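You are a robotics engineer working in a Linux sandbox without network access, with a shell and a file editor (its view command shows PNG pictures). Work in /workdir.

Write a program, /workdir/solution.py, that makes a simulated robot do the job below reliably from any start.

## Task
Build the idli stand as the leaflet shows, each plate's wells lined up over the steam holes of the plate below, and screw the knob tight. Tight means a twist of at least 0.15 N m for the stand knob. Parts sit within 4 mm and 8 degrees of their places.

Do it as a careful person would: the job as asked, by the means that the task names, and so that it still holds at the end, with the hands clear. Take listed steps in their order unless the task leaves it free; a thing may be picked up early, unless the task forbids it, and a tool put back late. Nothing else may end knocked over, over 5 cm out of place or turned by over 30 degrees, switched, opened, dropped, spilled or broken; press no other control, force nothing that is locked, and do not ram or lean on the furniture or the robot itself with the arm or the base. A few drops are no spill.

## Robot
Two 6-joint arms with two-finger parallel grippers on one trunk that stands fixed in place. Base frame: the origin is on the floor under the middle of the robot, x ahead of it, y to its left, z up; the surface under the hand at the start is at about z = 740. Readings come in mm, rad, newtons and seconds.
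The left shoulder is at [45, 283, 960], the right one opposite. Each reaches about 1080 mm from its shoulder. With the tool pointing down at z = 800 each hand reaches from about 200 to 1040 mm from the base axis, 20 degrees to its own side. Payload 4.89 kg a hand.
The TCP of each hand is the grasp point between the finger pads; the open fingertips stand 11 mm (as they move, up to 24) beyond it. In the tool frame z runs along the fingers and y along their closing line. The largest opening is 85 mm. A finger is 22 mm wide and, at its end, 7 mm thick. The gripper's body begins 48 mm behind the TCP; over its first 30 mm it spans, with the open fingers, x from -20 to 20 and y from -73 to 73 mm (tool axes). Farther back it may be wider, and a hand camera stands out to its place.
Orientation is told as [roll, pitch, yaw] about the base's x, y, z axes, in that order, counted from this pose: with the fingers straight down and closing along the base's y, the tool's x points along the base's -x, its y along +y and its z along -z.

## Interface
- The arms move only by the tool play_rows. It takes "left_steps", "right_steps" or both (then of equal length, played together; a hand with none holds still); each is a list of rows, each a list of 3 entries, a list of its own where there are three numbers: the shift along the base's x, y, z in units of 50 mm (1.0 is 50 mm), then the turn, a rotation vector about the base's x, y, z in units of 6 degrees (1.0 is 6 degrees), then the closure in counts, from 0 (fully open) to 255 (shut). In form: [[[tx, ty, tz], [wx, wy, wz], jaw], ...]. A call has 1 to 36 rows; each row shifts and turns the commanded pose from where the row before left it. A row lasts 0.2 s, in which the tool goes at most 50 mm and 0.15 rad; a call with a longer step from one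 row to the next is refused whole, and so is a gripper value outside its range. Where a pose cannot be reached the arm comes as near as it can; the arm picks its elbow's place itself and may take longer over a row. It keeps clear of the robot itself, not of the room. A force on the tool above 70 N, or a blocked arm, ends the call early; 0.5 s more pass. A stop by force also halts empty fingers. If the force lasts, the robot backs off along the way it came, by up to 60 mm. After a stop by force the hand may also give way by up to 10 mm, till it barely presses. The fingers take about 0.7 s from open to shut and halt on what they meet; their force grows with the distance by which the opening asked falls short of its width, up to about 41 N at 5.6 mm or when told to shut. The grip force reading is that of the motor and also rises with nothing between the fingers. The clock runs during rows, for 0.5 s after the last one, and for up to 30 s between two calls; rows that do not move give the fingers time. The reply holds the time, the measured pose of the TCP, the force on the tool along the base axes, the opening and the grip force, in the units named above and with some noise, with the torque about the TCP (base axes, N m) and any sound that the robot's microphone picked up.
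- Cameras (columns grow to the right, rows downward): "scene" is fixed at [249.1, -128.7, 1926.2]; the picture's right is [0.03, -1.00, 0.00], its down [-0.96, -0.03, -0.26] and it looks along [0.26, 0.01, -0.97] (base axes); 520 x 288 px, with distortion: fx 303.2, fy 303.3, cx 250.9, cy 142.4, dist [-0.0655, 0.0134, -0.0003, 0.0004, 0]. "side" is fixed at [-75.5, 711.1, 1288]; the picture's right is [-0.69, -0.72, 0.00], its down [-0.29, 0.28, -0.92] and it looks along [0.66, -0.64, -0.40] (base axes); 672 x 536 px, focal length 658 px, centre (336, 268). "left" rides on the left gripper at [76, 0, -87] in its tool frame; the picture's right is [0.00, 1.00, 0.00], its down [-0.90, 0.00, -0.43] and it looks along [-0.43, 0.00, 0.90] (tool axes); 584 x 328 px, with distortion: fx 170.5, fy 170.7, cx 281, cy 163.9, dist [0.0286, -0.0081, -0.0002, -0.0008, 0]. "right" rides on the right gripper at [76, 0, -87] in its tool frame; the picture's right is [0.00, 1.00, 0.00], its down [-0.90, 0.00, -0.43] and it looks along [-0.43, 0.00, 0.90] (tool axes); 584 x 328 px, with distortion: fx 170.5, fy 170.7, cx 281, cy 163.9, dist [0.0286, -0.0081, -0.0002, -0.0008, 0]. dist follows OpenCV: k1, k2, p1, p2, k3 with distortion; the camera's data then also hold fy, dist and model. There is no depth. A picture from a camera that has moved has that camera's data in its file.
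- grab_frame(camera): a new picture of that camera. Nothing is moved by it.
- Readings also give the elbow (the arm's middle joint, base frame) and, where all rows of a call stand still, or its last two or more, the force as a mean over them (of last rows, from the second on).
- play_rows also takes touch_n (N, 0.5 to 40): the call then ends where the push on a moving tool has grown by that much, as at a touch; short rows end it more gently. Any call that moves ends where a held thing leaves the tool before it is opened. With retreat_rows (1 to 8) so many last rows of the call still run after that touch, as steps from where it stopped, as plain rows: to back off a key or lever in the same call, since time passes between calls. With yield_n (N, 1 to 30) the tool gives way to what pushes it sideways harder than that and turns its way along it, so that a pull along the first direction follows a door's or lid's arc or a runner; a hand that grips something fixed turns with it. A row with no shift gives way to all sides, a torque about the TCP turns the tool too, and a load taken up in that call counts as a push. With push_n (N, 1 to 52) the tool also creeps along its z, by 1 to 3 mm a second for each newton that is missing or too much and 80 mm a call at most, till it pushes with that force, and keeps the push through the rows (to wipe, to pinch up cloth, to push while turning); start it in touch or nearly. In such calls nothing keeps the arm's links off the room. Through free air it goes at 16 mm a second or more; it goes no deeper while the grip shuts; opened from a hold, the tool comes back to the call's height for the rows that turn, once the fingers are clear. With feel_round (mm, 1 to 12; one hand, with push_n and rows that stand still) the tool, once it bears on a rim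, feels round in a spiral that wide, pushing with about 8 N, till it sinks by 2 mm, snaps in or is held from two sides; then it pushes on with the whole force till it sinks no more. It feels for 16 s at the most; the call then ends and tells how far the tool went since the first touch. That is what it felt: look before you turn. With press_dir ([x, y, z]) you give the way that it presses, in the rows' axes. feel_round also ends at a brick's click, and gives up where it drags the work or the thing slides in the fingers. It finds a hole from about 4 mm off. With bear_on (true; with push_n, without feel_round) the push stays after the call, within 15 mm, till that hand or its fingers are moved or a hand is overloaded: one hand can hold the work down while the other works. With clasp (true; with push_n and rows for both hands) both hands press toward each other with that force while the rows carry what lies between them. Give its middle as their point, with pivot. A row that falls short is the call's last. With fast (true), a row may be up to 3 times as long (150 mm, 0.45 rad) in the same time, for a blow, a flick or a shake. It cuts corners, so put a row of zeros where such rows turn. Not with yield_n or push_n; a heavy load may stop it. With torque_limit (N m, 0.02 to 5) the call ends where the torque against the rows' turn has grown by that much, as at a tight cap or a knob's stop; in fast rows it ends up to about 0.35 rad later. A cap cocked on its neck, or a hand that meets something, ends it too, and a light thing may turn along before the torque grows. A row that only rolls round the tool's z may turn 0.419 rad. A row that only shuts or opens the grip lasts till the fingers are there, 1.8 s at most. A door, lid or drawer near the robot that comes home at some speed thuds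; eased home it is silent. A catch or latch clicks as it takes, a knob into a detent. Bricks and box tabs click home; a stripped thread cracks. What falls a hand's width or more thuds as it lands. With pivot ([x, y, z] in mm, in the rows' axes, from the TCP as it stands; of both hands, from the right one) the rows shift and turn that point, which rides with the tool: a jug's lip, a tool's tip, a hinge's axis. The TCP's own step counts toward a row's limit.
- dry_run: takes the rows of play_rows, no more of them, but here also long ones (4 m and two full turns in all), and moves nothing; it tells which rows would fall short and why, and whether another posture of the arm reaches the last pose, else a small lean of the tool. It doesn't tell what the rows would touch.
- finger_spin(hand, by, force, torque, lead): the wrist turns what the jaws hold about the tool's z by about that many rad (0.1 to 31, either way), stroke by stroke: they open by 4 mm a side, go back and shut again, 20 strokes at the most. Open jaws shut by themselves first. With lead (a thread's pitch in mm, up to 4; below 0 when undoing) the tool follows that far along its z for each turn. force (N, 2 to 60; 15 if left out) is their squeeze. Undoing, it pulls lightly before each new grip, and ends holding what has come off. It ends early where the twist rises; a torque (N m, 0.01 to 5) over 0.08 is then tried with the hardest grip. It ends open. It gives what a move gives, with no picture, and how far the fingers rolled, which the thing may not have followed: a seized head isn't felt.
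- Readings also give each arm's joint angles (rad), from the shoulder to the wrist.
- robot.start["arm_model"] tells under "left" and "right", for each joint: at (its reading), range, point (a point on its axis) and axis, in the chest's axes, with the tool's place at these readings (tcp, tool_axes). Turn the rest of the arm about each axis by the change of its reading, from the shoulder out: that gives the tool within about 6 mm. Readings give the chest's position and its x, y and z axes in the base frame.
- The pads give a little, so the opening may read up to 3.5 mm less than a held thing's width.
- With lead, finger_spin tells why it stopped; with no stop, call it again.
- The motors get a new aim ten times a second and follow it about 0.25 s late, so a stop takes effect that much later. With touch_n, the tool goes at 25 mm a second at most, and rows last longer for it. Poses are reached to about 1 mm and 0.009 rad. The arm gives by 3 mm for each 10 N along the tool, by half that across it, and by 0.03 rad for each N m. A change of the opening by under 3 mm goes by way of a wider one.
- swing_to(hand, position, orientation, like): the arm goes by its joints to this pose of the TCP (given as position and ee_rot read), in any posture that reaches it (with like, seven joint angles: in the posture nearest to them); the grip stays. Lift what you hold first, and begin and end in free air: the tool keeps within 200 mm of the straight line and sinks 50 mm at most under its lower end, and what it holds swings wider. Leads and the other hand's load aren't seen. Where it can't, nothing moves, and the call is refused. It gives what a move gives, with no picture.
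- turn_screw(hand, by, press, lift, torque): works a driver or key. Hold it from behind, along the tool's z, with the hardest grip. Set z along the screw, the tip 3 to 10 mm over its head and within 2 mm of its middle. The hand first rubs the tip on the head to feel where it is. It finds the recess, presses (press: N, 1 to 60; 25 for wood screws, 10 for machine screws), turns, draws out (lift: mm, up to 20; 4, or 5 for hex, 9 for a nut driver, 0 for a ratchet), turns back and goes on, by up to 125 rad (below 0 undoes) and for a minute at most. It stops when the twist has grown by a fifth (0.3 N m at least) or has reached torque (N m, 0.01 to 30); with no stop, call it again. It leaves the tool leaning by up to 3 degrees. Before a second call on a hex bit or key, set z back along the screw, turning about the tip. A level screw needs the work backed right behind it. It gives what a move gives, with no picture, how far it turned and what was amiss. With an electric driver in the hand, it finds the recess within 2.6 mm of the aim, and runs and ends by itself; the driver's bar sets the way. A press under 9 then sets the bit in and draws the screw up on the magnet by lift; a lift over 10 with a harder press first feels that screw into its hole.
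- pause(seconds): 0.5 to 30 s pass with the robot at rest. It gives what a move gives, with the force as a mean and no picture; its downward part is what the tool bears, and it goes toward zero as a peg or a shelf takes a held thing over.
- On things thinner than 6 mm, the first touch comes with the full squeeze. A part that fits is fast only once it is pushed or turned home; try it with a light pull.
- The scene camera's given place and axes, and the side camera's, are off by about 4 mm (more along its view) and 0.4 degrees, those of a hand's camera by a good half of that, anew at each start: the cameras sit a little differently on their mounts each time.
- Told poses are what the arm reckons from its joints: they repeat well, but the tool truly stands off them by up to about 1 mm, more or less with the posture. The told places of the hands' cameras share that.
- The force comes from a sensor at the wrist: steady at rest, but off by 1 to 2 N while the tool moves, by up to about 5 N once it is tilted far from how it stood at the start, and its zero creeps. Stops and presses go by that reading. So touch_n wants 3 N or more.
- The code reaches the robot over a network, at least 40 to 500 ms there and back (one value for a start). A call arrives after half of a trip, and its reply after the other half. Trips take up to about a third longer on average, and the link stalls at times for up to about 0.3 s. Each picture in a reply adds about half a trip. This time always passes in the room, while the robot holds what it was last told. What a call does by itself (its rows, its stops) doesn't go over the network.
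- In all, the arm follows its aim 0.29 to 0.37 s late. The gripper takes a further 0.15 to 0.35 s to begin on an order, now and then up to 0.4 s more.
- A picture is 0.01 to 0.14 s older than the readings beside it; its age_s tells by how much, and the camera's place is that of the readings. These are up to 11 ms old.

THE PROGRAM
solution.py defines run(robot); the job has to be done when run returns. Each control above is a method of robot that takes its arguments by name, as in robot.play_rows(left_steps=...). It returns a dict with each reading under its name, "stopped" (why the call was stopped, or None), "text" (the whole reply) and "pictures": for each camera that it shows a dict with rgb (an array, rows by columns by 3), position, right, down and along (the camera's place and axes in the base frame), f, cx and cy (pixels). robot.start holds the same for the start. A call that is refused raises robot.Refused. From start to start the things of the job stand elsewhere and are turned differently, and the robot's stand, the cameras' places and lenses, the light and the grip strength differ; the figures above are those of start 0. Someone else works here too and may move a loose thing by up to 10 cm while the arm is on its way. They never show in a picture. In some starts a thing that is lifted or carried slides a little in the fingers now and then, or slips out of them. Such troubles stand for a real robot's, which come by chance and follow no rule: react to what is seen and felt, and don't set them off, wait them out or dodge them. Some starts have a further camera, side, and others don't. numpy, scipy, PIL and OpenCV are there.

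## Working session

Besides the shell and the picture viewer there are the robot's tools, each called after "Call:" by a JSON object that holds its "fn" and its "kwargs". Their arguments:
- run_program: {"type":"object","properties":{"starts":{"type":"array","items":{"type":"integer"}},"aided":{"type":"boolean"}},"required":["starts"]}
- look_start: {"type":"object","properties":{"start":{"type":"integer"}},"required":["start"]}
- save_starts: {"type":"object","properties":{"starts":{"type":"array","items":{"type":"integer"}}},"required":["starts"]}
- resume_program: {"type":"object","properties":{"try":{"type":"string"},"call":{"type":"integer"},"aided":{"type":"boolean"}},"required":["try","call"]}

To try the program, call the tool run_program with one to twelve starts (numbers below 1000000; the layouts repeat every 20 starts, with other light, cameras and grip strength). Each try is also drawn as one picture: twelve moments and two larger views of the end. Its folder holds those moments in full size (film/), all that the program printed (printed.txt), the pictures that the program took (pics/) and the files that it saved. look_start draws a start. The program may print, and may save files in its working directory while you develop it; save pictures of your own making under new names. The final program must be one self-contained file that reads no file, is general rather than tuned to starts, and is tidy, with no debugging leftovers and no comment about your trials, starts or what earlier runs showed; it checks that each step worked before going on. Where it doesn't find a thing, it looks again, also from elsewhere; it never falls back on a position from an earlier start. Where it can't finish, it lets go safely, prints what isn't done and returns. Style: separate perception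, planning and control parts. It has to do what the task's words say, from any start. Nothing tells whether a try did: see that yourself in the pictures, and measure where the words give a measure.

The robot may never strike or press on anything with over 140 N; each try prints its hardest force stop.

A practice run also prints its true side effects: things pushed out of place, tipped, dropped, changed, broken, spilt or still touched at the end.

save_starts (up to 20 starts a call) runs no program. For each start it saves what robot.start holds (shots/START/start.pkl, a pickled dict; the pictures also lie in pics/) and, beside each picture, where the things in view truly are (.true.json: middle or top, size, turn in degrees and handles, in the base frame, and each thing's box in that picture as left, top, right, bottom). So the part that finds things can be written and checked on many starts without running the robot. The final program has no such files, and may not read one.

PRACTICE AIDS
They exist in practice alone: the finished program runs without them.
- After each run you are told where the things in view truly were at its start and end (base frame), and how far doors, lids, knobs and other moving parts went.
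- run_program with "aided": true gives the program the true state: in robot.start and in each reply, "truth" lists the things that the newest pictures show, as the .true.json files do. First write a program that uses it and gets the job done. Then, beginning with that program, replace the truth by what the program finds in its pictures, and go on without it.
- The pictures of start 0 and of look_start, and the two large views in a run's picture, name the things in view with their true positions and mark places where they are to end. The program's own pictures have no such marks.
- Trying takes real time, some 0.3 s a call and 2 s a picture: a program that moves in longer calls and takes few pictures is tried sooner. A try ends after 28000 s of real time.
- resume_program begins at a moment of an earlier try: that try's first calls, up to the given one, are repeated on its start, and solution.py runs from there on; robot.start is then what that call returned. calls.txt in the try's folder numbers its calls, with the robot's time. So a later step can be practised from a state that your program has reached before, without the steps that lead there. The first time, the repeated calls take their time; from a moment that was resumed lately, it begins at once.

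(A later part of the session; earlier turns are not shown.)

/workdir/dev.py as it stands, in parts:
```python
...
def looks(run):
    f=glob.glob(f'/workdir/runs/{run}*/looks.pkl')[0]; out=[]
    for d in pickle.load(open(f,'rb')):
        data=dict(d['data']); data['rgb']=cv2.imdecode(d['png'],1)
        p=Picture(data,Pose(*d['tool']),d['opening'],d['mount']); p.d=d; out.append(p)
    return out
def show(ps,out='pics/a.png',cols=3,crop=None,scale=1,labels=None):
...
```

Call:
{"fn": "run_program", "kwargs": {"starts": [40,41,42,43,44,46,47,48,49,50,52,53], "aided": true}}

```text
start 40: the program ran to its end; ended at 377 s after 277 calls; force stops 0; side effects: none; picture: runs/017_start40/film.png
truly, at the start (base frame, mm): idli stand foot middle [421.0, -176.0, 811.0], turned -25.0 degrees; spacer middle [466.0, -582.0, 750.0], turned 72.0 degrees; four-well plate middle [688.0, 98.0, 754.0], turned -128.0 degrees; spacer middle [627.0, -498.0, 750.0], turned 119.0 degrees; four-well plate middle [653.0, -282.0, 754.0], turned -76.0 degrees; spacer middle [452.0, -372.0, 750.0], turned -176.0 degrees; four-well plate middle [769.0, 370.0, 754.0], turned 170.0 degrees; stand knob middle [819.0, -76.0, 753.0], turned -137.0 degrees
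truly, at the end (base frame, mm): idli stand foot middle [418.0, -178.0, 811.0], turned -25.0 degrees; spacer middle [466.0, -582.0, 750.0], turned 72.0 degrees; four-well plate middle [688.0, 98.0, 754.0], turned -128.0 degrees; spacer middle [627.0, -498.0, 750.0], turned 119.0 degrees; four-well plate middle [539.0, -170.0, 756.0], turned -99.0 degrees; spacer middle [418.0, -178.0, 758.0], turned -119.0 degrees; four-well plate middle [769.0, 370.0, 754.0], turned 170.0 degrees; stand knob middle [819.0, -76.0, 753.0], turned -137.0 degrees
setback: forced
righting a spacer
spacer fitted, part 1 of 7
setback: forced
not done (not found: plate): fitting plate, spacer, plate, spacer, plate, knob and tightening the knob
real s 652 clock 377.2

start 41: the program ran to its end; ended at 547 s after 392 calls; force stops 0; side effects: none; picture: runs/017_start41/film.png
truly, at the start (base frame, mm): idli stand foot middle [610.0, 304.0, 811.0], turned -152.0 degrees; spacer middle [780.0, -378.0, 750.0], turned -97.0 degrees; four-well plate middle [871.0, 115.0, 754.0], turned -63.0 degrees; spacer middle [651.0, -446.0, 750.0], turned -132.0 degrees; four-well plate middle [678.0, -204.0, 754.0], turned -88.0 degrees; spacer middle [601.0, -341.0, 750.0], turned -134.0 degrees; four-well plate middle [964.0, 431.0, 754.0], turned -104.0 degrees; stand knob middle [836.0, -147.0, 753.0], turned -70.0 degrees
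truly, at the end (base frame, mm): idli stand foot middle [608.0, 303.0, 811.0], turned -152.0 degrees; spacer middle [608.0, 303.0, 799.0], turned -25.0 degrees; four-well plate middle [608.0, 303.0, 775.0], turned -64.0 degrees; spacer middle [651.0, -446.0, 750.0], turned -132.0 degrees; four-well plate middle [678.0, -204.0, 754.0], turned -88.0 degrees; spacer middle [608.0, 304.0, 758.0], turned -93.0 degrees; four-well plate middle [600.0, 411.0, 772.0], turned -94.0 degrees; stand knob middle [836.0, -147.0, 753.0], turned -70.0 degrees
setback: forced
righting a spacer
spacer fitted, part 1 of 7
plate fitted, part 2 of 7
setback: forced
spacer fitted, part 3 of 7
setback: forced
not done (not found: plate): fitting plate, spacer, plate, knob and tightening the knob
real s 905 clock 546.7

start 42: the program ran to its end; ended at 1294 s after 900 calls; force stops 0; side effects: none; picture: runs/017_start42/film.png
truly, at the start (base frame, mm): idli stand foot middle [753.0, -10.0, 811.0], turned -81.0 degrees; spacer middle [604.0, -378.0, 750.0], turned -179.0 degrees; four-well plate middle [794.0, 189.0, 754.0], turned -91.0 degrees; spacer middle [842.0, -226.0, 750.0], turned 160.0 degrees; four-well plate middle [624.0, -236.0, 754.0], turned -165.0 degrees; spacer middle [792.0, -462.0, 750.0], turned -145.0 degrees; four-well plate middle [839.0, 463.0, 754.0], turned -164.0 degrees; stand knob middle [782.0, -378.0, 753.0], turned 28.0 degrees; leaflet middle [986.0, -208.0, 873.0], turned -92.0 degrees
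truly, at the end (base frame, mm): idli stand foot middle [749.0, -14.0, 811.0], turned -81.0 degrees; spacer middle [749.0, -15.0, 758.0], turned 174.0 degrees; four-well plate middle [792.0, 68.0, 759.0], turned -82.0 degrees; spacer middle [609.0, -34.0, 750.0], turned 114.0 degrees; four-well plate middle [624.0, -236.0, 754.0], turned -165.0 degrees; spacer middle [750.0, -481.0, 750.0], turned 23.0 degrees; four-well plate middle [839.0, 463.0, 754.0], turned -164.0 degrees; stand knob middle [782.0, -378.0, 753.0], turned 28.0 degrees
setback: forced
spacer fitted, part 1 of 7
setback: forced
plate fitted, part 2 of 7
setback: a part slipped out of the right hand
righting a spacer
setback: a part slipped out of the left hand
setback: the spacer met no seat
setback: the spacer met no seat
righting a spacer
righting a spacer
setback: the spacer met no seat
setback: the spacer met no seat
setback: the spacer met no seat
setback: the spacer met no seat
setback: the spacer met no seat
setback: the spacer met no seat
setback: the spacer met no seat
setback: the spacer met no seat
setback: the spacer met no seat
setback: the spacer met no seat
setback: the spacer met no seat
setback: the spacer met no seat
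setback: the spacer is no longer under the hand
not done (too many setbacks): fitting spacer, plate, spacer, plate, knob and tightening the knob
real s 2108 clock 1294.4

start 43: the program ran to its end; ended at 1217 s after 759 calls; force stops 0; side effects: none; picture: runs/017_start43/film.png
truly, at the start (base frame, mm): idli stand foot middle [467.0, -17.0, 811.0], turned 173.0 degrees; spacer middle [678.0, -492.0, 750.0], turned 9.0 degrees; four-well plate middle [803.0, 110.0, 754.0], turned -5.0 degrees; spacer middle [467.0, -209.0, 750.0], turned 132.0 degrees; four-well plate middle [634.0, -283.0, 754.0], turned -37.0 degrees; spacer middle [794.0, -495.0, 750.0], turned 37.0 degrees; four-well plate middle [684.0, 388.0, 754.0], turned 172.0 degrees; stand knob middle [823.0, -362.0, 753.0], turned 122.0 degrees
truly, at the end (base frame, mm): idli stand foot middle [468.0, -14.0, 811.0], turned 173.0 degrees; spacer middle [468.0, -14.0, 758.0], turned 50.0 degrees; four-well plate middle [803.0, 110.0, 754.0], turned -5.0 degrees; spacer middle [411.0, -4.0, 752.0], turned -155.0 degrees; four-well plate middle [520.0, -101.0, 757.0], turned -3.0 degrees; spacer middle [701.0, -390.0, 750.0], turned 5.0 degrees; four-well plate middle [684.0, 388.0, 754.0], turned 172.0 degrees; stand knob middle [823.0, -362.0, 753.0], turned 122.0 degrees
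setback: forced
setback: a spacer is not where it was
righting a spacer
setback: the spacer lies where no hand can take it
spacer fitted, part 1 of 7
setback: forced
turning the plate, which is 5 degrees off
setback: the fingers closed to 0.0 mm, which is no plate
plate fitted, part 2 of 7
setback: forced
righting a spacer
setback: a spacer is not where it was
righting a spacer
setback: the spacer lies where no hand can take it
setback: the spacer met no seat
setback: the spacer met no seat
setback: the spacer met no seat
setback: the stand is not where it was
setback: the spacer met no seat
setback: the spacer met no seat
setback: the spacer met no seat
setback: the stand is not where it was
setback: the stand is not where it was
setback: the spacer met no seat
setback: the spacer met no seat
not done (too many setbacks): fitting spacer, plate, spacer, plate, knob and tightening the knob
real s 1856 clock 1217.2

start 44: the program ran to its end; ended at 970 s after 738 calls; force stops 0; side effects: none; picture: runs/017_start44/film.png
truly, at the start (base frame, mm): idli stand foot middle [713.0, -79.0, 811.0], turned -104.0 degrees; spacer middle [842.0, -441.0, 750.0], turned -80.0 degrees; four-well plate middle [709.0, 168.0, 754.0], turned -95.0 degrees; spacer middle [514.0, -405.0, 750.0], turned 126.0 degrees; four-well plate middle [685.0, -322.0, 754.0], turned -105.0 degrees; spacer middle [864.0, -366.0, 750.0], turned 31.0 degrees; four-well plate middle [817.0, 427.0, 754.0], turned 21.0 degrees; stand knob middle [753.0, -486.0, 753.0], turned 173.0 degrees
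truly, at the end (base frame, mm): idli stand foot middle [518.0, -169.0, 811.0], turned -103.0 degrees; spacer middle [570.0, -279.0, 753.0], turned -67.0 degrees; four-well plate middle [709.0, 168.0, 754.0], turned -95.0 degrees; spacer middle [517.0, -168.0, 758.0], turned -178.0 degrees; four-well plate middle [514.0, -263.0, 760.0], turned -102.0 degrees; spacer middle [464.0, -151.0, 753.0], turned 146.0 degrees; four-well plate middle [817.0, 427.0, 754.0], turned 21.0 degrees; stand knob middle [753.0, -486.0, 753.0], turned 173.0 degrees
setback: forced
moving the foot to where both arms can work at it
setback: a spacer is not where it was
moving the foot to where both arms can work at it
setback: a spacer is not where it was
moving the foot to where both arms can work at it
setback: a spacer is not where it was
moving the foot to where both arms can work at it
setback: a spacer is not where it was
moving the foot to where both arms can work at it
setback: a spacer is not where it was
spacer fitted, part 1 of 7
setback: forced
turning the plate, which is -3 degrees off
setback: the fingers closed to 0.0 mm, which is no plate
turning the plate, which is -3 degrees off
setback: the fingers closed to 0.0 mm, which is no plate
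plate fitted, part 2 of 7
setback: forced
righting a spacer
setback: the stand is not where it was
setback: the stand is not where it was
setback: the stand is not where it was
setback: a part slipped out of the right hand
righting a spacer
setback: the spacer lies where no hand can take it
righting a spacer
setback: the spacer lies where no hand can take it
righting a spacer
setback: the spacer lies where no hand can take it
righting a spacer
setback: the spacer lies where no hand can take it
righting a spacer
setback: the spacer lies where no hand can take it
not done (too many setbacks): fitting spacer, plate, spacer, plate, knob and tightening the knob
real s 1552 clock 969.5

start 46: the program ran to its end; ended at 811 s after 531 calls; force stops 0; side effects: none; picture: runs/017_start46/film.png
truly, at the start (base frame, mm): idli stand foot middle [725.0, -171.0, 811.0], turned -88.0 degrees; spacer middle [815.0, -642.0, 750.0], turned 82.0 degrees; four-well plate middle [638.0, 59.0, 754.0], turned -68.0 degrees; spacer middle [498.0, -490.0, 750.0], turned -171.0 degrees; four-well plate middle [771.0, -397.0, 754.0], turned -167.0 degrees; spacer middle [591.0, -526.0, 750.0], turned -28.0 degrees; four-well plate middle [982.0, 75.0, 754.0], turned -145.0 degrees; stand knob middle [844.0, -202.0, 753.0], turned -79.0 degrees; leaflet middle [1041.0, -407.0, 873.0], turned -94.0 degrees
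truly, at the end (base frame, mm): idli stand foot middle [725.0, -179.0, 811.0], turned -88.0 degrees; spacer middle [725.0, -178.0, 798.0], turned 120.0 degrees; four-well plate middle [749.0, -1.0, 754.0], turned -103.0 degrees; spacer middle [728.0, -227.0, 771.0], turned 122.0 degrees; four-well plate middle [725.0, -178.0, 774.0], turned -173.0 degrees; spacer middle [725.0, -179.0, 758.0], turned 45.0 degrees; four-well plate middle [725.0, -178.0, 814.0], turned -128.0 degrees; stand knob middle [594.0, -306.0, 753.0], turned -110.0 degrees
moving a knob to where it can be fetched
spacer fitted, part 1 of 7
turning the plate, which is -6 degrees off
plate fitted, part 2 of 7
setback: forced
spacer fitted, part 3 of 7
setback: forced
plate fitted, part 4 of 7
righting a spacer
setback: the spacer lies where no hand can take it
righting a spacer
setback: the spacer lies where no hand can take it
righting a spacer
setback: the spacer lies where no hand can take it
righting a spacer
setback: the spacer lies where no hand can take it
righting a spacer
setback: the spacer lies where no hand can take it
righting a spacer
setback: the spacer lies where no hand can take it
righting a spacer
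setback: the spacer lies where no hand can take it
righting a spacer
setback: the spacer lies where no hand can take it
righting a spacer
setback: the spacer lies where no hand can take it
righting a spacer
setback: the spacer lies where no hand can take it
righting a spacer
setback: the spacer lies where no hand can take it
righting a spacer
setback: the spacer lies where no hand can take it
righting a spacer
setback: the spacer lies where no hand can take it
righting a spacer
setback: the spacer lies where no hand can take it
righting a spacer
setback: the spacer lies where no hand can take it
righting a spacer
setback: the spacer lies where no hand can take it
righting a spacer
setback: the spacer lies where no hand can take it
not done (too many setbacks): fitting spacer, plate, knob and tightening the knob
real s 1270 clock 811.2

start 47: the program ran to its end; ended at 1092 s after 709 calls; force stops 0; side effects: idli spacer on the floor; idli spacer on the floor; picture: runs/017_start47/film.png
truly, at the start (base frame, mm): idli stand foot middle [576.0, -145.0, 811.0], turned -158.0 degrees; spacer middle [774.0, -388.0, 750.0], turned 100.0 degrees; four-well plate middle [632.0, 92.0, 754.0], turned -106.0 degrees; spacer middle [389.0, -209.0, 750.0], turned -72.0 degrees; four-well plate middle [638.0, -398.0, 754.0], turned 173.0 degrees; spacer middle [505.0, -512.0, 750.0], turned 164.0 degrees; four-well plate middle [847.0, 338.0, 754.0], turned 168.0 degrees; stand knob middle [797.0, -315.0, 753.0], turned -151.0 degrees; leaflet middle [949.0, -363.0, 873.0], turned -95.0 degrees
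truly, at the end (base frame, mm): idli stand foot middle [571.0, -157.0, 811.0], turned -165.0 degrees; spacer middle [572.0, -158.0, 758.0], turned 105.0 degrees; four-well plate middle [510.0, -80.0, 756.0], turned -68.0 degrees; spacer middle [967.0, -350.0, 10.0], turned 121.0 degrees; four-well plate middle [638.0, -398.0, 754.0], turned 173.0 degrees; spacer middle [-210.0, -449.0, 9.0], turned 140.0 degrees; four-well plate middle [847.0, 338.0, 754.0], turned 168.0 degrees; stand knob middle [797.0, -315.0, 753.0], turned -151.0 degrees
setback: forced
spacer fitted, part 1 of 7
setback: forced
plate fitted, part 2 of 7
setback: the spacer met no seat
setback: the spacer met no seat
setback: the spacer met no seat
setback: the spacer met no seat
setback: the spacer met no seat
setback: the spacer met no seat
setback: the spacer met no seat
setback: a part slipped out of the right hand
righting a spacer
setback: a part slipped out of the right hand
righting a spacer
setback: the fingers met something over the spacer
setback: the fingers closed to 0.0 mm, which is no spacer
righting a spacer
setback: the spacer lies where no hand can take it
setback: a spacer is not where it was
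righting a spacer
setback: a part slipped out of the right hand
righting a spacer
setback: the spacer lies where no hand can take it
setback: a spacer is not where it was
righting a spacer
setback: the fingers closed to 10.5 mm, which is no spacer
not done (too many setbacks): fitting spacer, plate, spacer, plate, knob and tightening the knob
real s 1681 clock 1091.4

start 48: the program ran to its end; ended at 549 s after 399 calls; force stops 0; side effects: none; picture: runs/017_start48/film.png
truly, at the start (base frame, mm): idli stand foot middle [649.0, -62.0, 811.0], turned -82.0 degrees; spacer middle [472.0, -368.0, 750.0], turned -93.0 degrees; four-well plate middle [704.0, 158.0, 754.0], turned 99.0 degrees; spacer middle [345.0, -301.0, 750.0], turned 60.0 degrees; four-well plate middle [648.0, -305.0, 754.0], turned -102.0 degrees; spacer middle [814.0, -391.0, 750.0], turned -21.0 degrees; four-well plate middle [808.0, 409.0, 754.0], turned -115.0 degrees; stand knob middle [814.0, -162.0, 753.0], turned -81.0 degrees
truly, at the end (base frame, mm): idli stand foot middle [677.0, -50.0, 811.0], turned -82.0 degrees; spacer middle [677.0, -51.0, 758.0], turned -92.0 degrees; four-well plate middle [764.0, -12.0, 759.0], turned 70.0 degrees; spacer middle [345.0, -301.0, 750.0], turned 60.0 degrees; four-well plate middle [648.0, -305.0, 754.0], turned -102.0 degrees; spacer middle [814.0, -391.0, 750.0], turned -21.0 degrees; four-well plate middle [808.0, 409.0, 754.0], turned -115.0 degrees; stand knob middle [814.0, -162.0, 753.0], turned -81.0 degrees
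setback: forced
moving the foot to where both arms can work at it
spacer fitted, part 1 of 7
setback: forced
turning the plate, which is -26 degrees off
setback: the fingers closed to 0.0 mm, which is no plate
turning the plate, which is -27 degrees off
setback: the fingers closed to 0.0 mm, which is no plate
turning the plate, which is -27 degrees off
setback: the fingers closed to 0.0 mm, which is no plate
turning the plate, which is -27 degrees off
setback: the fingers closed to 0.0 mm, which is no plate
turning the plate, which is -30 degrees off
setback: the fingers closed to 0.0 mm, which is no plate
turning the plate, which is -30 degrees off
setback: the fingers closed to 0.0 mm, which is no plate
turning the plate, which is -27 degrees off
setback: the fingers closed to 0.0 mm, which is no plate
turning the plate, which is -26 degrees off
setback: the fingers closed to 0.0 mm, which is no plate
turning the plate, which is -30 degrees off
setback: the fingers closed to 0.0 mm, which is no plate
turning the plate, which is -27 degrees off
setback: the fingers closed to 0.0 mm, which is no plate
turning the plate, which is -27 degrees off
setback: the fingers closed to 0.0 mm, which is no plate
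turning the plate, which is -30 degrees off
setback: the fingers closed to 0.0 mm, which is no plate
turning the plate, which is -30 degrees off
setback: the fingers closed to 0.0 mm, which is no plate
turning the plate, which is -27 degrees off
setback: the fingers closed to 0.0 mm, which is no plate
turning the plate, which is -27 degrees off
setback: the fingers closed to 0.0 mm, which is no plate
turning the plate, which is -26 degrees off
setback: the fingers closed to 0.0 mm, which is no plate
turning the plate, which is -27 degrees off
setback: the fingers closed to 0.0 mm, which is no plate
not done (too many setbacks): fitting plate, spacer, plate, spacer, plate, knob and tightening the knob
real s 765 clock 549.1

start 49: the program ran to its end; ended at 948 s after 449 calls; force stops 0; side effects: none; picture: runs/017_start49/film.png
truly, at the start (base frame, mm): idli stand foot middle [460.0, -39.0, 811.0], turned -61.0 degrees; spacer middle [465.0, -326.0, 750.0], turned 174.0 degrees; four-well plate middle [566.0, 256.0, 754.0], turned 123.0 degrees; spacer middle [482.0, -412.0, 750.0], turned 0.0 degrees; four-well plate middle [663.0, -294.0, 754.0], turned -49.0 degrees; spacer middle [471.0, -279.0, 750.0], turned 2.0 degrees; four-well plate middle [881.0, 85.0, 754.0], turned -116.0 degrees; stand knob middle [792.0, -505.0, 753.0], turned -108.0 degrees; leaflet middle [944.0, -330.0, 873.0], turned -86.0 degrees
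truly, at the end (base frame, mm): idli stand foot middle [373.0, 152.0, 811.0], turned -61.0 degrees; spacer middle [374.0, 152.0, 758.0], turned -57.0 degrees; four-well plate middle [566.0, 255.0, 754.0], turned 127.0 degrees; spacer middle [482.0, -412.0, 750.0], turned 0.0 degrees; four-well plate middle [663.0, -294.0, 754.0], turned -49.0 degrees; spacer middle [393.0, 81.0, 754.0], turned 13.0 degrees; four-well plate middle [881.0, 85.0, 754.0], turned -116.0 degrees; stand knob middle [792.0, -505.0, 753.0], turned -108.0 degrees
setback: forced
moving the foot to where both arms can work at it
setback: a spacer is not where it was
moving the foot to where both arms can work at it
setback: a spacer is not where it was
moving the foot to where both arms can work at it
setback: a spacer is not where it was
moving the foot to where both arms can work at it
setback: a spacer is not where it was
moving the foot to where both arms can work at it
setback: a spacer is not where it was
spacer fitted, part 1 of 7
setback: a part slipped out of the right hand
moving a plate to where it can be fetched
setback: the plate lies where no hand can take it
moving a plate to where it can be fetched
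setback: the plate lies where no hand can take it
moving a plate to where it can be fetched
setback: the plate lies where no hand can take it
moving a plate to where it can be fetched
setback: the plate lies where no hand can take it
moving a plate to where it can be fetched
setback: the plate lies where no hand can take it
moving a plate to where it can be fetched
setback: the plate lies where no hand can take it
moving a plate to where it can be fetched
setback: the plate lies where no hand can take it
moving a plate to where it can be fetched
setback: the plate lies where no hand can take it
moving a plate to where it can be fetched
setback: the plate lies where no hand can take it
moving a plate to where it can be fetched
setback: the plate lies where no hand can take it
moving a plate to where it can be fetched
setback: the plate lies where no hand can take it
moving a plate to where it can be fetched
setback: the plate lies where no hand can take it
not done (too many setbacks): fitting plate, spacer, plate, spacer, plate, knob and tightening the knob
real s 1622 clock 947.8

start 50: the program ran to its end; ended at 318 s after 197 calls; force stops 0; side effects: none; picture: runs/017_start50/film.png
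truly, at the start (base frame, mm): idli stand foot middle [578.0, 42.0, 811.0], turned -99.0 degrees; spacer middle [676.0, -399.0, 750.0], turned 125.0 degrees; four-well plate middle [565.0, 255.0, 754.0], turned -80.0 degrees; spacer middle [541.0, -405.0, 750.0], turned -70.0 degrees; four-well plate middle [567.0, -192.0, 754.0], turned -77.0 degrees; spacer middle [409.0, -63.0, 750.0], turned 0.0 degrees; four-well plate middle [724.0, 507.0, 754.0], turned -142.0 degrees; stand knob middle [746.0, 64.0, 753.0], turned -158.0 degrees; leaflet middle [850.0, -220.0, 873.0], turned -89.0 degrees
truly, at the end (base frame, mm): idli stand foot middle [578.0, 38.0, 811.0], turned -99.0 degrees; spacer middle [676.0, -399.0, 750.0], turned 125.0 degrees; four-well plate middle [578.0, 96.0, 811.0], turned -108.0 degrees; spacer middle [541.0, -405.0, 750.0], turned -70.0 degrees; four-well plate middle [567.0, -192.0, 754.0], turned -77.0 degrees; spacer middle [578.0, 37.0, 758.0], turned 15.0 degrees; four-well plate middle [724.0, 507.0, 754.0], turned -142.0 degrees; stand knob middle [746.0, 64.0, 753.0], turned -158.0 degrees
spacer fitted, part 1 of 7
setback: forced
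not done (not found: plate): fitting plate, spacer, plate, spacer, plate, knob and tightening the knob
real s 475 clock 317.5

start 52: the program ran to its end; ended at 649 s after 429 calls; force stops 0; side effects: none; picture: runs/017_start52/film.png
truly, at the start (base frame, mm): idli stand foot middle [548.0, 13.0, 811.0], turned -75.0 degrees; spacer middle [338.0, -117.0, 750.0], turned 97.0 degrees; four-well plate middle [808.0, 69.0, 754.0], turned 148.0 degrees; spacer middle [724.0, -523.0, 750.0], turned -104.0 degrees; four-well plate middle [558.0, -234.0, 754.0], turned 176.0 degrees; spacer middle [693.0, -107.0, 750.0], turned 63.0 degrees; four-well plate middle [632.0, 460.0, 754.0], turned 133.0 degrees; stand knob middle [367.0, -327.0, 753.0], turned 34.0 degrees; leaflet middle [883.0, -377.0, 873.0], turned -88.0 degrees
truly, at the end (base frame, mm): idli stand foot middle [549.0, 15.0, 811.0], turned -75.0 degrees; spacer middle [501.0, -2.0, 773.0], turned -180.0 degrees; four-well plate middle [581.0, 119.0, 773.0], turned 156.0 degrees; spacer middle [548.0, 15.0, 799.0], turned -46.0 degrees; four-well plate middle [549.0, 14.0, 775.0], turned -163.0 degrees; spacer middle [549.0, 14.0, 758.0], turned 53.0 degrees; four-well plate middle [686.0, 480.0, 754.0], turned 129.0 degrees; stand knob middle [367.0, -327.0, 753.0], turned 34.0 degrees
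setback: forced
righting a spacer
spacer fitted, part 1 of 7
plate fitted, part 2 of 7
setback: forced
spacer fitted, part 3 of 7
setback: forced
not done (not found: plate): fitting plate, spacer, plate, knob and tightening the knob
real s 1032 clock 648.7

start 53: the program ran to its end; ended at 869 s after 636 calls; force stops 0; side effects: none; picture: runs/017_start53/film.png
truly, at the start (base frame, mm): idli stand foot middle [576.0, -55.0, 811.0], turned -180.0 degrees; spacer middle [592.0, -563.0, 750.0], turned -26.0 degrees; four-well plate middle [677.0, 161.0, 754.0], turned -101.0 degrees; spacer middle [756.0, -281.0, 750.0], turned 5.0 degrees; four-well plate middle [561.0, -327.0, 754.0], turned -96.0 degrees; spacer middle [705.0, -229.0, 750.0], turned 160.0 degrees; four-well plate middle [871.0, 397.0, 754.0], turned 78.0 degrees; stand knob middle [699.0, -486.0, 753.0], turned -49.0 degrees; leaflet middle [887.0, -452.0, 873.0], turned -90.0 degrees
truly, at the end (base frame, mm): idli stand foot middle [576.0, -58.0, 811.0], turned -180.0 degrees; spacer middle [576.0, -58.0, 839.0], turned 79.0 degrees; four-well plate middle [577.0, -58.0, 774.0], turned -88.0 degrees; spacer middle [577.0, -58.0, 798.0], turned -23.0 degrees; four-well plate middle [576.0, -58.0, 815.0], turned -43.0 degrees; spacer middle [577.0, -58.0, 758.0], turned -132.0 degrees; four-well plate middle [694.0, 47.0, 781.0], turned -9.0 degrees; stand knob middle [699.0, -486.0, 753.0], turned -49.0 degrees
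setback: forced
spacer fitted, part 1 of 7
plate fitted, part 2 of 7
setback: forced
spacer fitted, part 3 of 7
setback: forced
setback: the plate has slid in the fingers
setback: a part slipped out of the right hand
plate fitted, part 4 of 7
setback: the spacer is no longer under the hand
setback: a spacer is not where it was
setback: forced
righting a spacer
righting a spacer
spacer fitted, part 5 of 7
setback: forced
not done (not found: plate): fitting plate, knob and tightening the knob
real s 1425 clock 869.1
```

```bash
cd /workdir; for f in runs/017*/log.txt; do echo == ${f:9:7}; grep "FORCED\|OUTCOME\|left the tool" $f | cut -c1-210 | sed 's/^ *[0-9]* *[0-9.]* *//; s/ F \[.*//' | head -12; done
```

```text
== start40
FORCED DROP spacer level 0 [ 419.7 -208.4  939.5] to stand 27
OUTCOME spacer plain stand [420.0, -178.0, 811.0] 9
FORCED DROP plate level 1 [ 536.2 -169.8  939.5] to stand 119
OUTCOME plate [(' plate', [539.0, -170.0, 756.0], 2, 121)] stand [418.0, -178.0, 811.0] 9
== start41
FORCED DROP spacer level 0 [602.4 175.5 940. ] to stand 126
OUTCOME spacer [('spacer', [510.0, 372.0, 749.0], 90, 120)] stand [610.0, 304.0, 811.0] 9
FORCED DROP spacer level 2 [666.5  34.2 940. ] to stand 275
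OUTCOME spacer plain stand [608.0, 304.0, 811.0] 9
FORCED DROP plate level 3 [593.7 390.1 940. ] to stand 88
OUTCOME plate [(' plate', [600.0, 411.0, 772.0], 19, 108)] stand [608.0, 303.0, 811.0] 9
== start42
FORCED DROP spacer level 0 [743.3 -12.6 939.9] to stand 9
OUTCOME spacer [('spacer', [812.0, -93.0, 750.0], 0, 102)] stand [753.0, -9.0, 811.0] 9
FORCED DROP plate level 1 [762.6  56.9 939.9] to stand 66
. r 7  [780.7, -465.9, 922.3]
OUTCOME plate [(' plate', [793.0, 69.0, 759.0], 6, 96), ('spacer', [812.0, -93.0, 750.0], 0, 98)] stand [750.0, -17.0, 811.0] 9
. l 7  [719.8, -81.0, 823.8]
== start43
FORCED DROP spacer level 0 [457.8  -8.1 939.8] to stand 9
OUTCOME spacer [('spacer', [410.0, -5.0, 752.0], 89, 58)] stand [467.0, -16.0, 811.0] 9
FORCED DROP plate level 1 [ 519.3 -109.8  939.8] to stand 110
FORCED DROP spacer level 2 [ 635.6 -279.7  939.8] to stand 217
OUTCOME spacer [('spacer', [411.0, -4.0, 752.0], 89, 57), (' plate', [520.0, -101.0, 757.0], 3, 101)] stand [468.0, -14.0, 811.0] 9
== start44
FORCED DROP spacer level 0 [ 787.8 -239.8  940. ] to stand 177
OUTCOME spacer [('spacer', [761.0, -33.0, 753.0], 90, 66)] stand [713.0, -79.0, 811.0] 9
FORCED DROP plate level 1 [ 510.7 -245.6  940. ] to stand 66
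FORCED DROP spacer level 2 [ 528.8 -272.6  940. ] to stand 30
OUTCOME spacer [('spacer', [570.0, -279.0, 753.0], 80, 58), (' plate', [514.0, -263.0, 760.0], 7, 95), ('spacer', [562.0, -129.0, 751.0], 108, 58)] stand [518.0, -168.0, 811.0] 9
. r 7  [597.6, -122.0, 940.1]
== start46
FORCED DROP spacer level 2 [ 637.3 -287.7  940. ] to stand 144
OUTCOME spacer [('spacer', [730.0, -226.0, 771.0], 90, 52)] stand [726.0, -174.0, 811.0] 8
FORCED DROP plate level 3 [740.9   3.6 940. ] to stand 180
OUTCOME plate [(' plate', [749.0, -1.0, 754.0], 0, 178), ('spacer', [728.0, -227.0, 771.0], 90, 48)] stand [725.0, -179.0, 811.0] 8
== start47
FORCED DROP spacer level 0 [ 456.7 -177.4  939.6] to stand 121
OUTCOME spacer plain stand [576.0, -146.0, 811.0] 9
FORCED DROP plate level 1 [517.5 -80.1 939.6] to stand 88
. r 7  [506.8, -500.5, 925.6]
OUTCOME plate [(' plate', [509.0, -79.0, 759.0], 7, 94)] stand [576.0, -146.0, 811.0] 9
. r 24  [493.5, -530.8, 939.1]
. r 7  [645.1, -135.7, 807.2]
== start48
FORCED DROP spacer level 0 [ 597.4 -135.6  940. ] to stand 92
OUTCOME spacer [('spacer', [602.0, -140.0, 750.0], 0, 90)] stand [649.0, -63.0, 811.0] 9
FORCED DROP plate level 1 [674.1 -47.5 940. ] to stand 5
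== start49
FORCED DROP spacer level 0 [ 459.2 -105.5  940. ] to stand 65
OUTCOME spacer [('spacer', [479.0, -110.0, 754.0], 0, 73)] stand [459.0, -39.0, 811.0] 9
. r 7  [565.7, 250.4, 940.8]
== start50
FORCED DROP plate level 1 [576.9  85.8 940.1] to stand 44
OUTCOME plate [(' plate', [578.0, 96.0, 811.0], 52, 58)] stand [578.0, 38.0, 811.0] 9
== start52
FORCED DROP spacer level 0 [596.  -36.6 939.9] to stand 71
OUTCOME spacer plain stand [547.0, 15.0, 811.0] 9
FORCED DROP spacer level 2 [481.4 -16.3 939.9] to stand 74
OUTCOME spacer [('spacer', [503.0, 3.0, 771.0], 90, 46)] stand [548.0, 15.0, 811.0] 9
FORCED DROP plate level 3 [559.5  83.1 939.9] to stand 66
OUTCOME plate [('spacer', [501.0, -2.0, 773.0], 95, 50), (' plate', [581.0, 119.0, 773.0], 19, 108)] stand [549.0, 15.0, 811.0] 9
== start53
FORCED DROP spacer level 0 [ 674.9 -201.3  939.5] to stand 173
OUTCOME spacer plain stand [576.0, -55.0, 811.0] 9
FORCED DROP spacer level 2 [568.  -60.2 939.5] to stand 9
. r 10  [555.2, -324.9, 939.5]
FORCED DROP plate level 3 [ 604.5 -165.1  939.5] to stand 110
OUTCOME plate plain stand [577.0, -58.0, 811.0] 9
. r 7  [559.0, -325.1, 925.9]
FORCED DROP spacer level 4 [ 543.7 -233.1  939.5] to stand 176
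OUTCOME spacer plain stand [577.0, -58.0, 811.0] 9
FORCED DROP plate level 5 [624.4 -13.  939.5] to stand 66
OUTCOME plate [(' plate', [694.0, 47.0, 781.0], 26, 157)] stand [576.0, -58.0, 811.0] 9
```

```bash
cd /workdir && cat > t14.py <<'EOF'
from dev import *
ps=[]
for s in (40,41,50,53,52,47):
    L=[p for p in looks(f'017_start{s}') if 'odd' in p.d['tag']]
    print(s,len(L),[p.d['n'] for p in L])
    ps+=L[-4:][:3]
show(ps,'pics/a.png',3)
EOF
python3 t14.py
```

```text
40 4 [265, 268, 271, 274]
41 8 [111, 114, 117, 120, 380, 383, 386, 389]
50 4 [185, 188, 191, 194]
53 4 [624, 627, 630, 633]
52 12 [264, 267, 270, 273, 405, 408, 411, 414, 417, 420, 423, 426]
47 4 [470, 473, 476, 479]
```

View /workdir/pics/a.png

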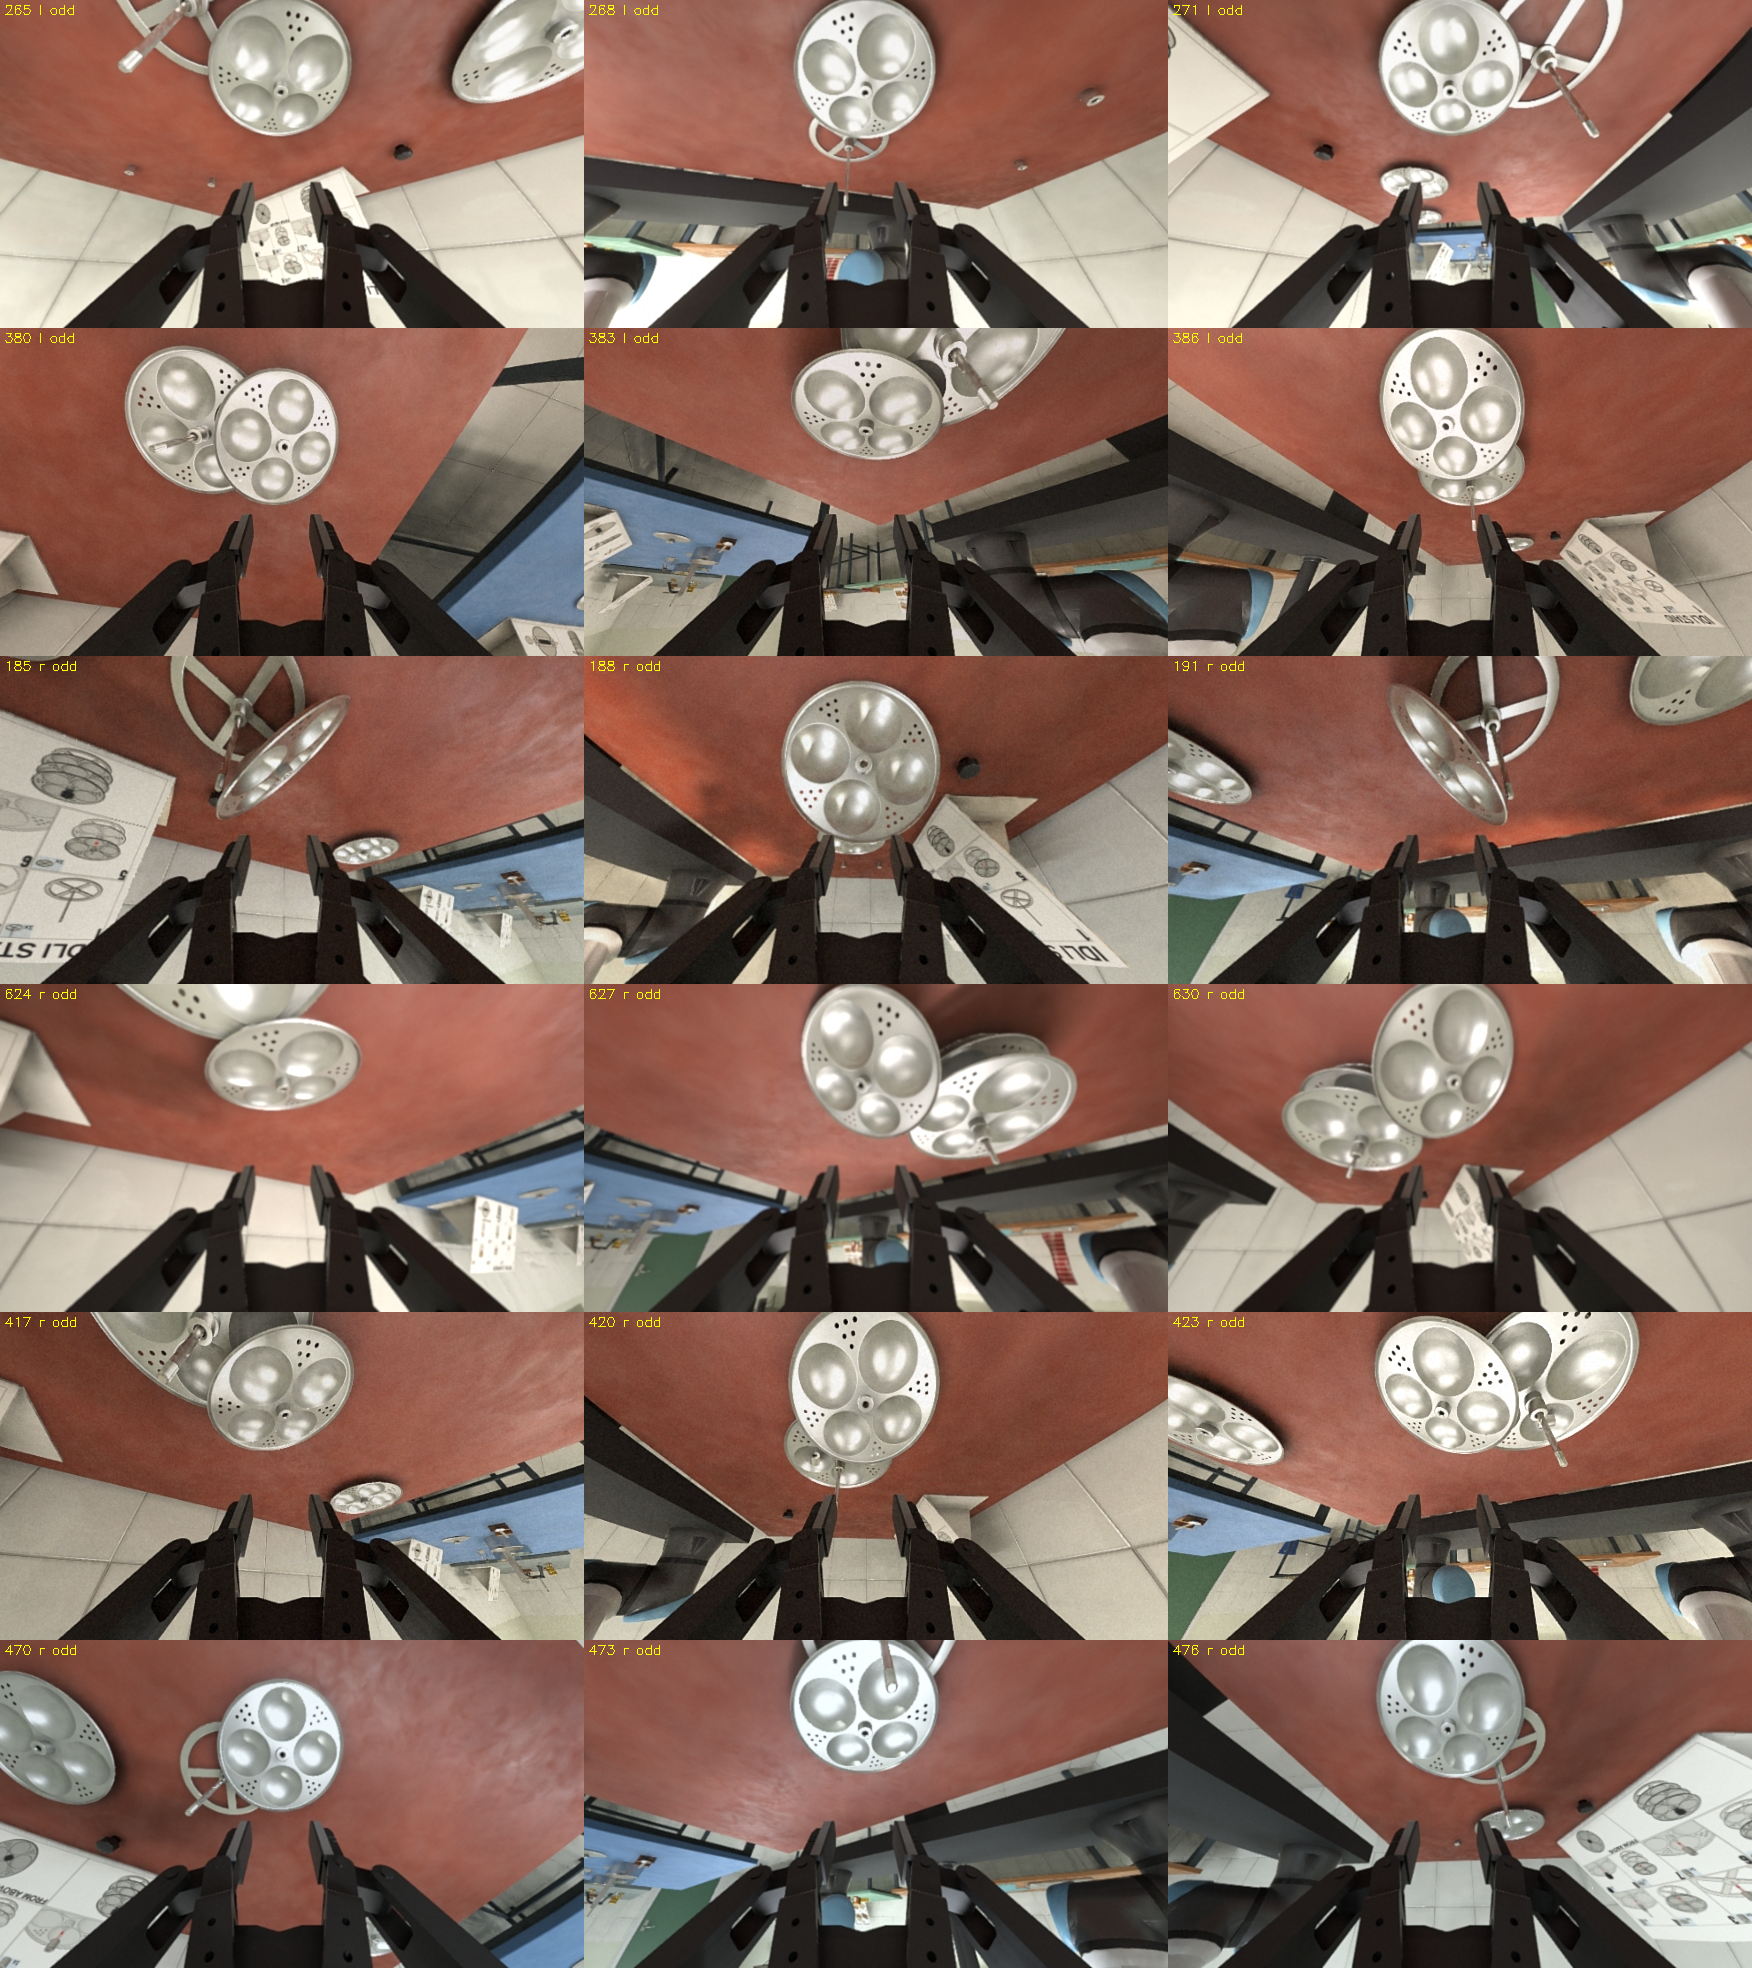

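```bash
cd /workdir && cat > t14.py <<'EOF'
from dev import *
ps=[]
for s,k in ((46,0),(52,0),(43,0),(44,0),(49,0),(44,4)):
    L=[p for p in looks(f'017_start{s}') if 'odd' in p.d['tag']]
    print(s,len(L),[p.d['n'] for p in L])
    ps+=L[k:k+4]
show(ps,'pics/a.png',4,crop=(170,0,400,170),scale=2)
EOF
python3 t14.py
```

```text
46 12 [212, 215, 218, 221, 299, 302, 305, 308, 313, 316, 319, 322]
52 12 [264, 267, 270, 273, 405, 408, 411, 414, 417, 420, 423, 426]
43 12 [117, 120, 123, 126, 285, 288, 291, 294, 299, 302, 305, 308]
44 12 [105, 108, 111, 114, 497, 500, 503, 506, 509, 512, 515, 518]
49 4 [118, 121, 124, 127]
44 12 [105, 108, 111, 114, 497, 500, 503, 506, 509, 512, 515, 518]
```

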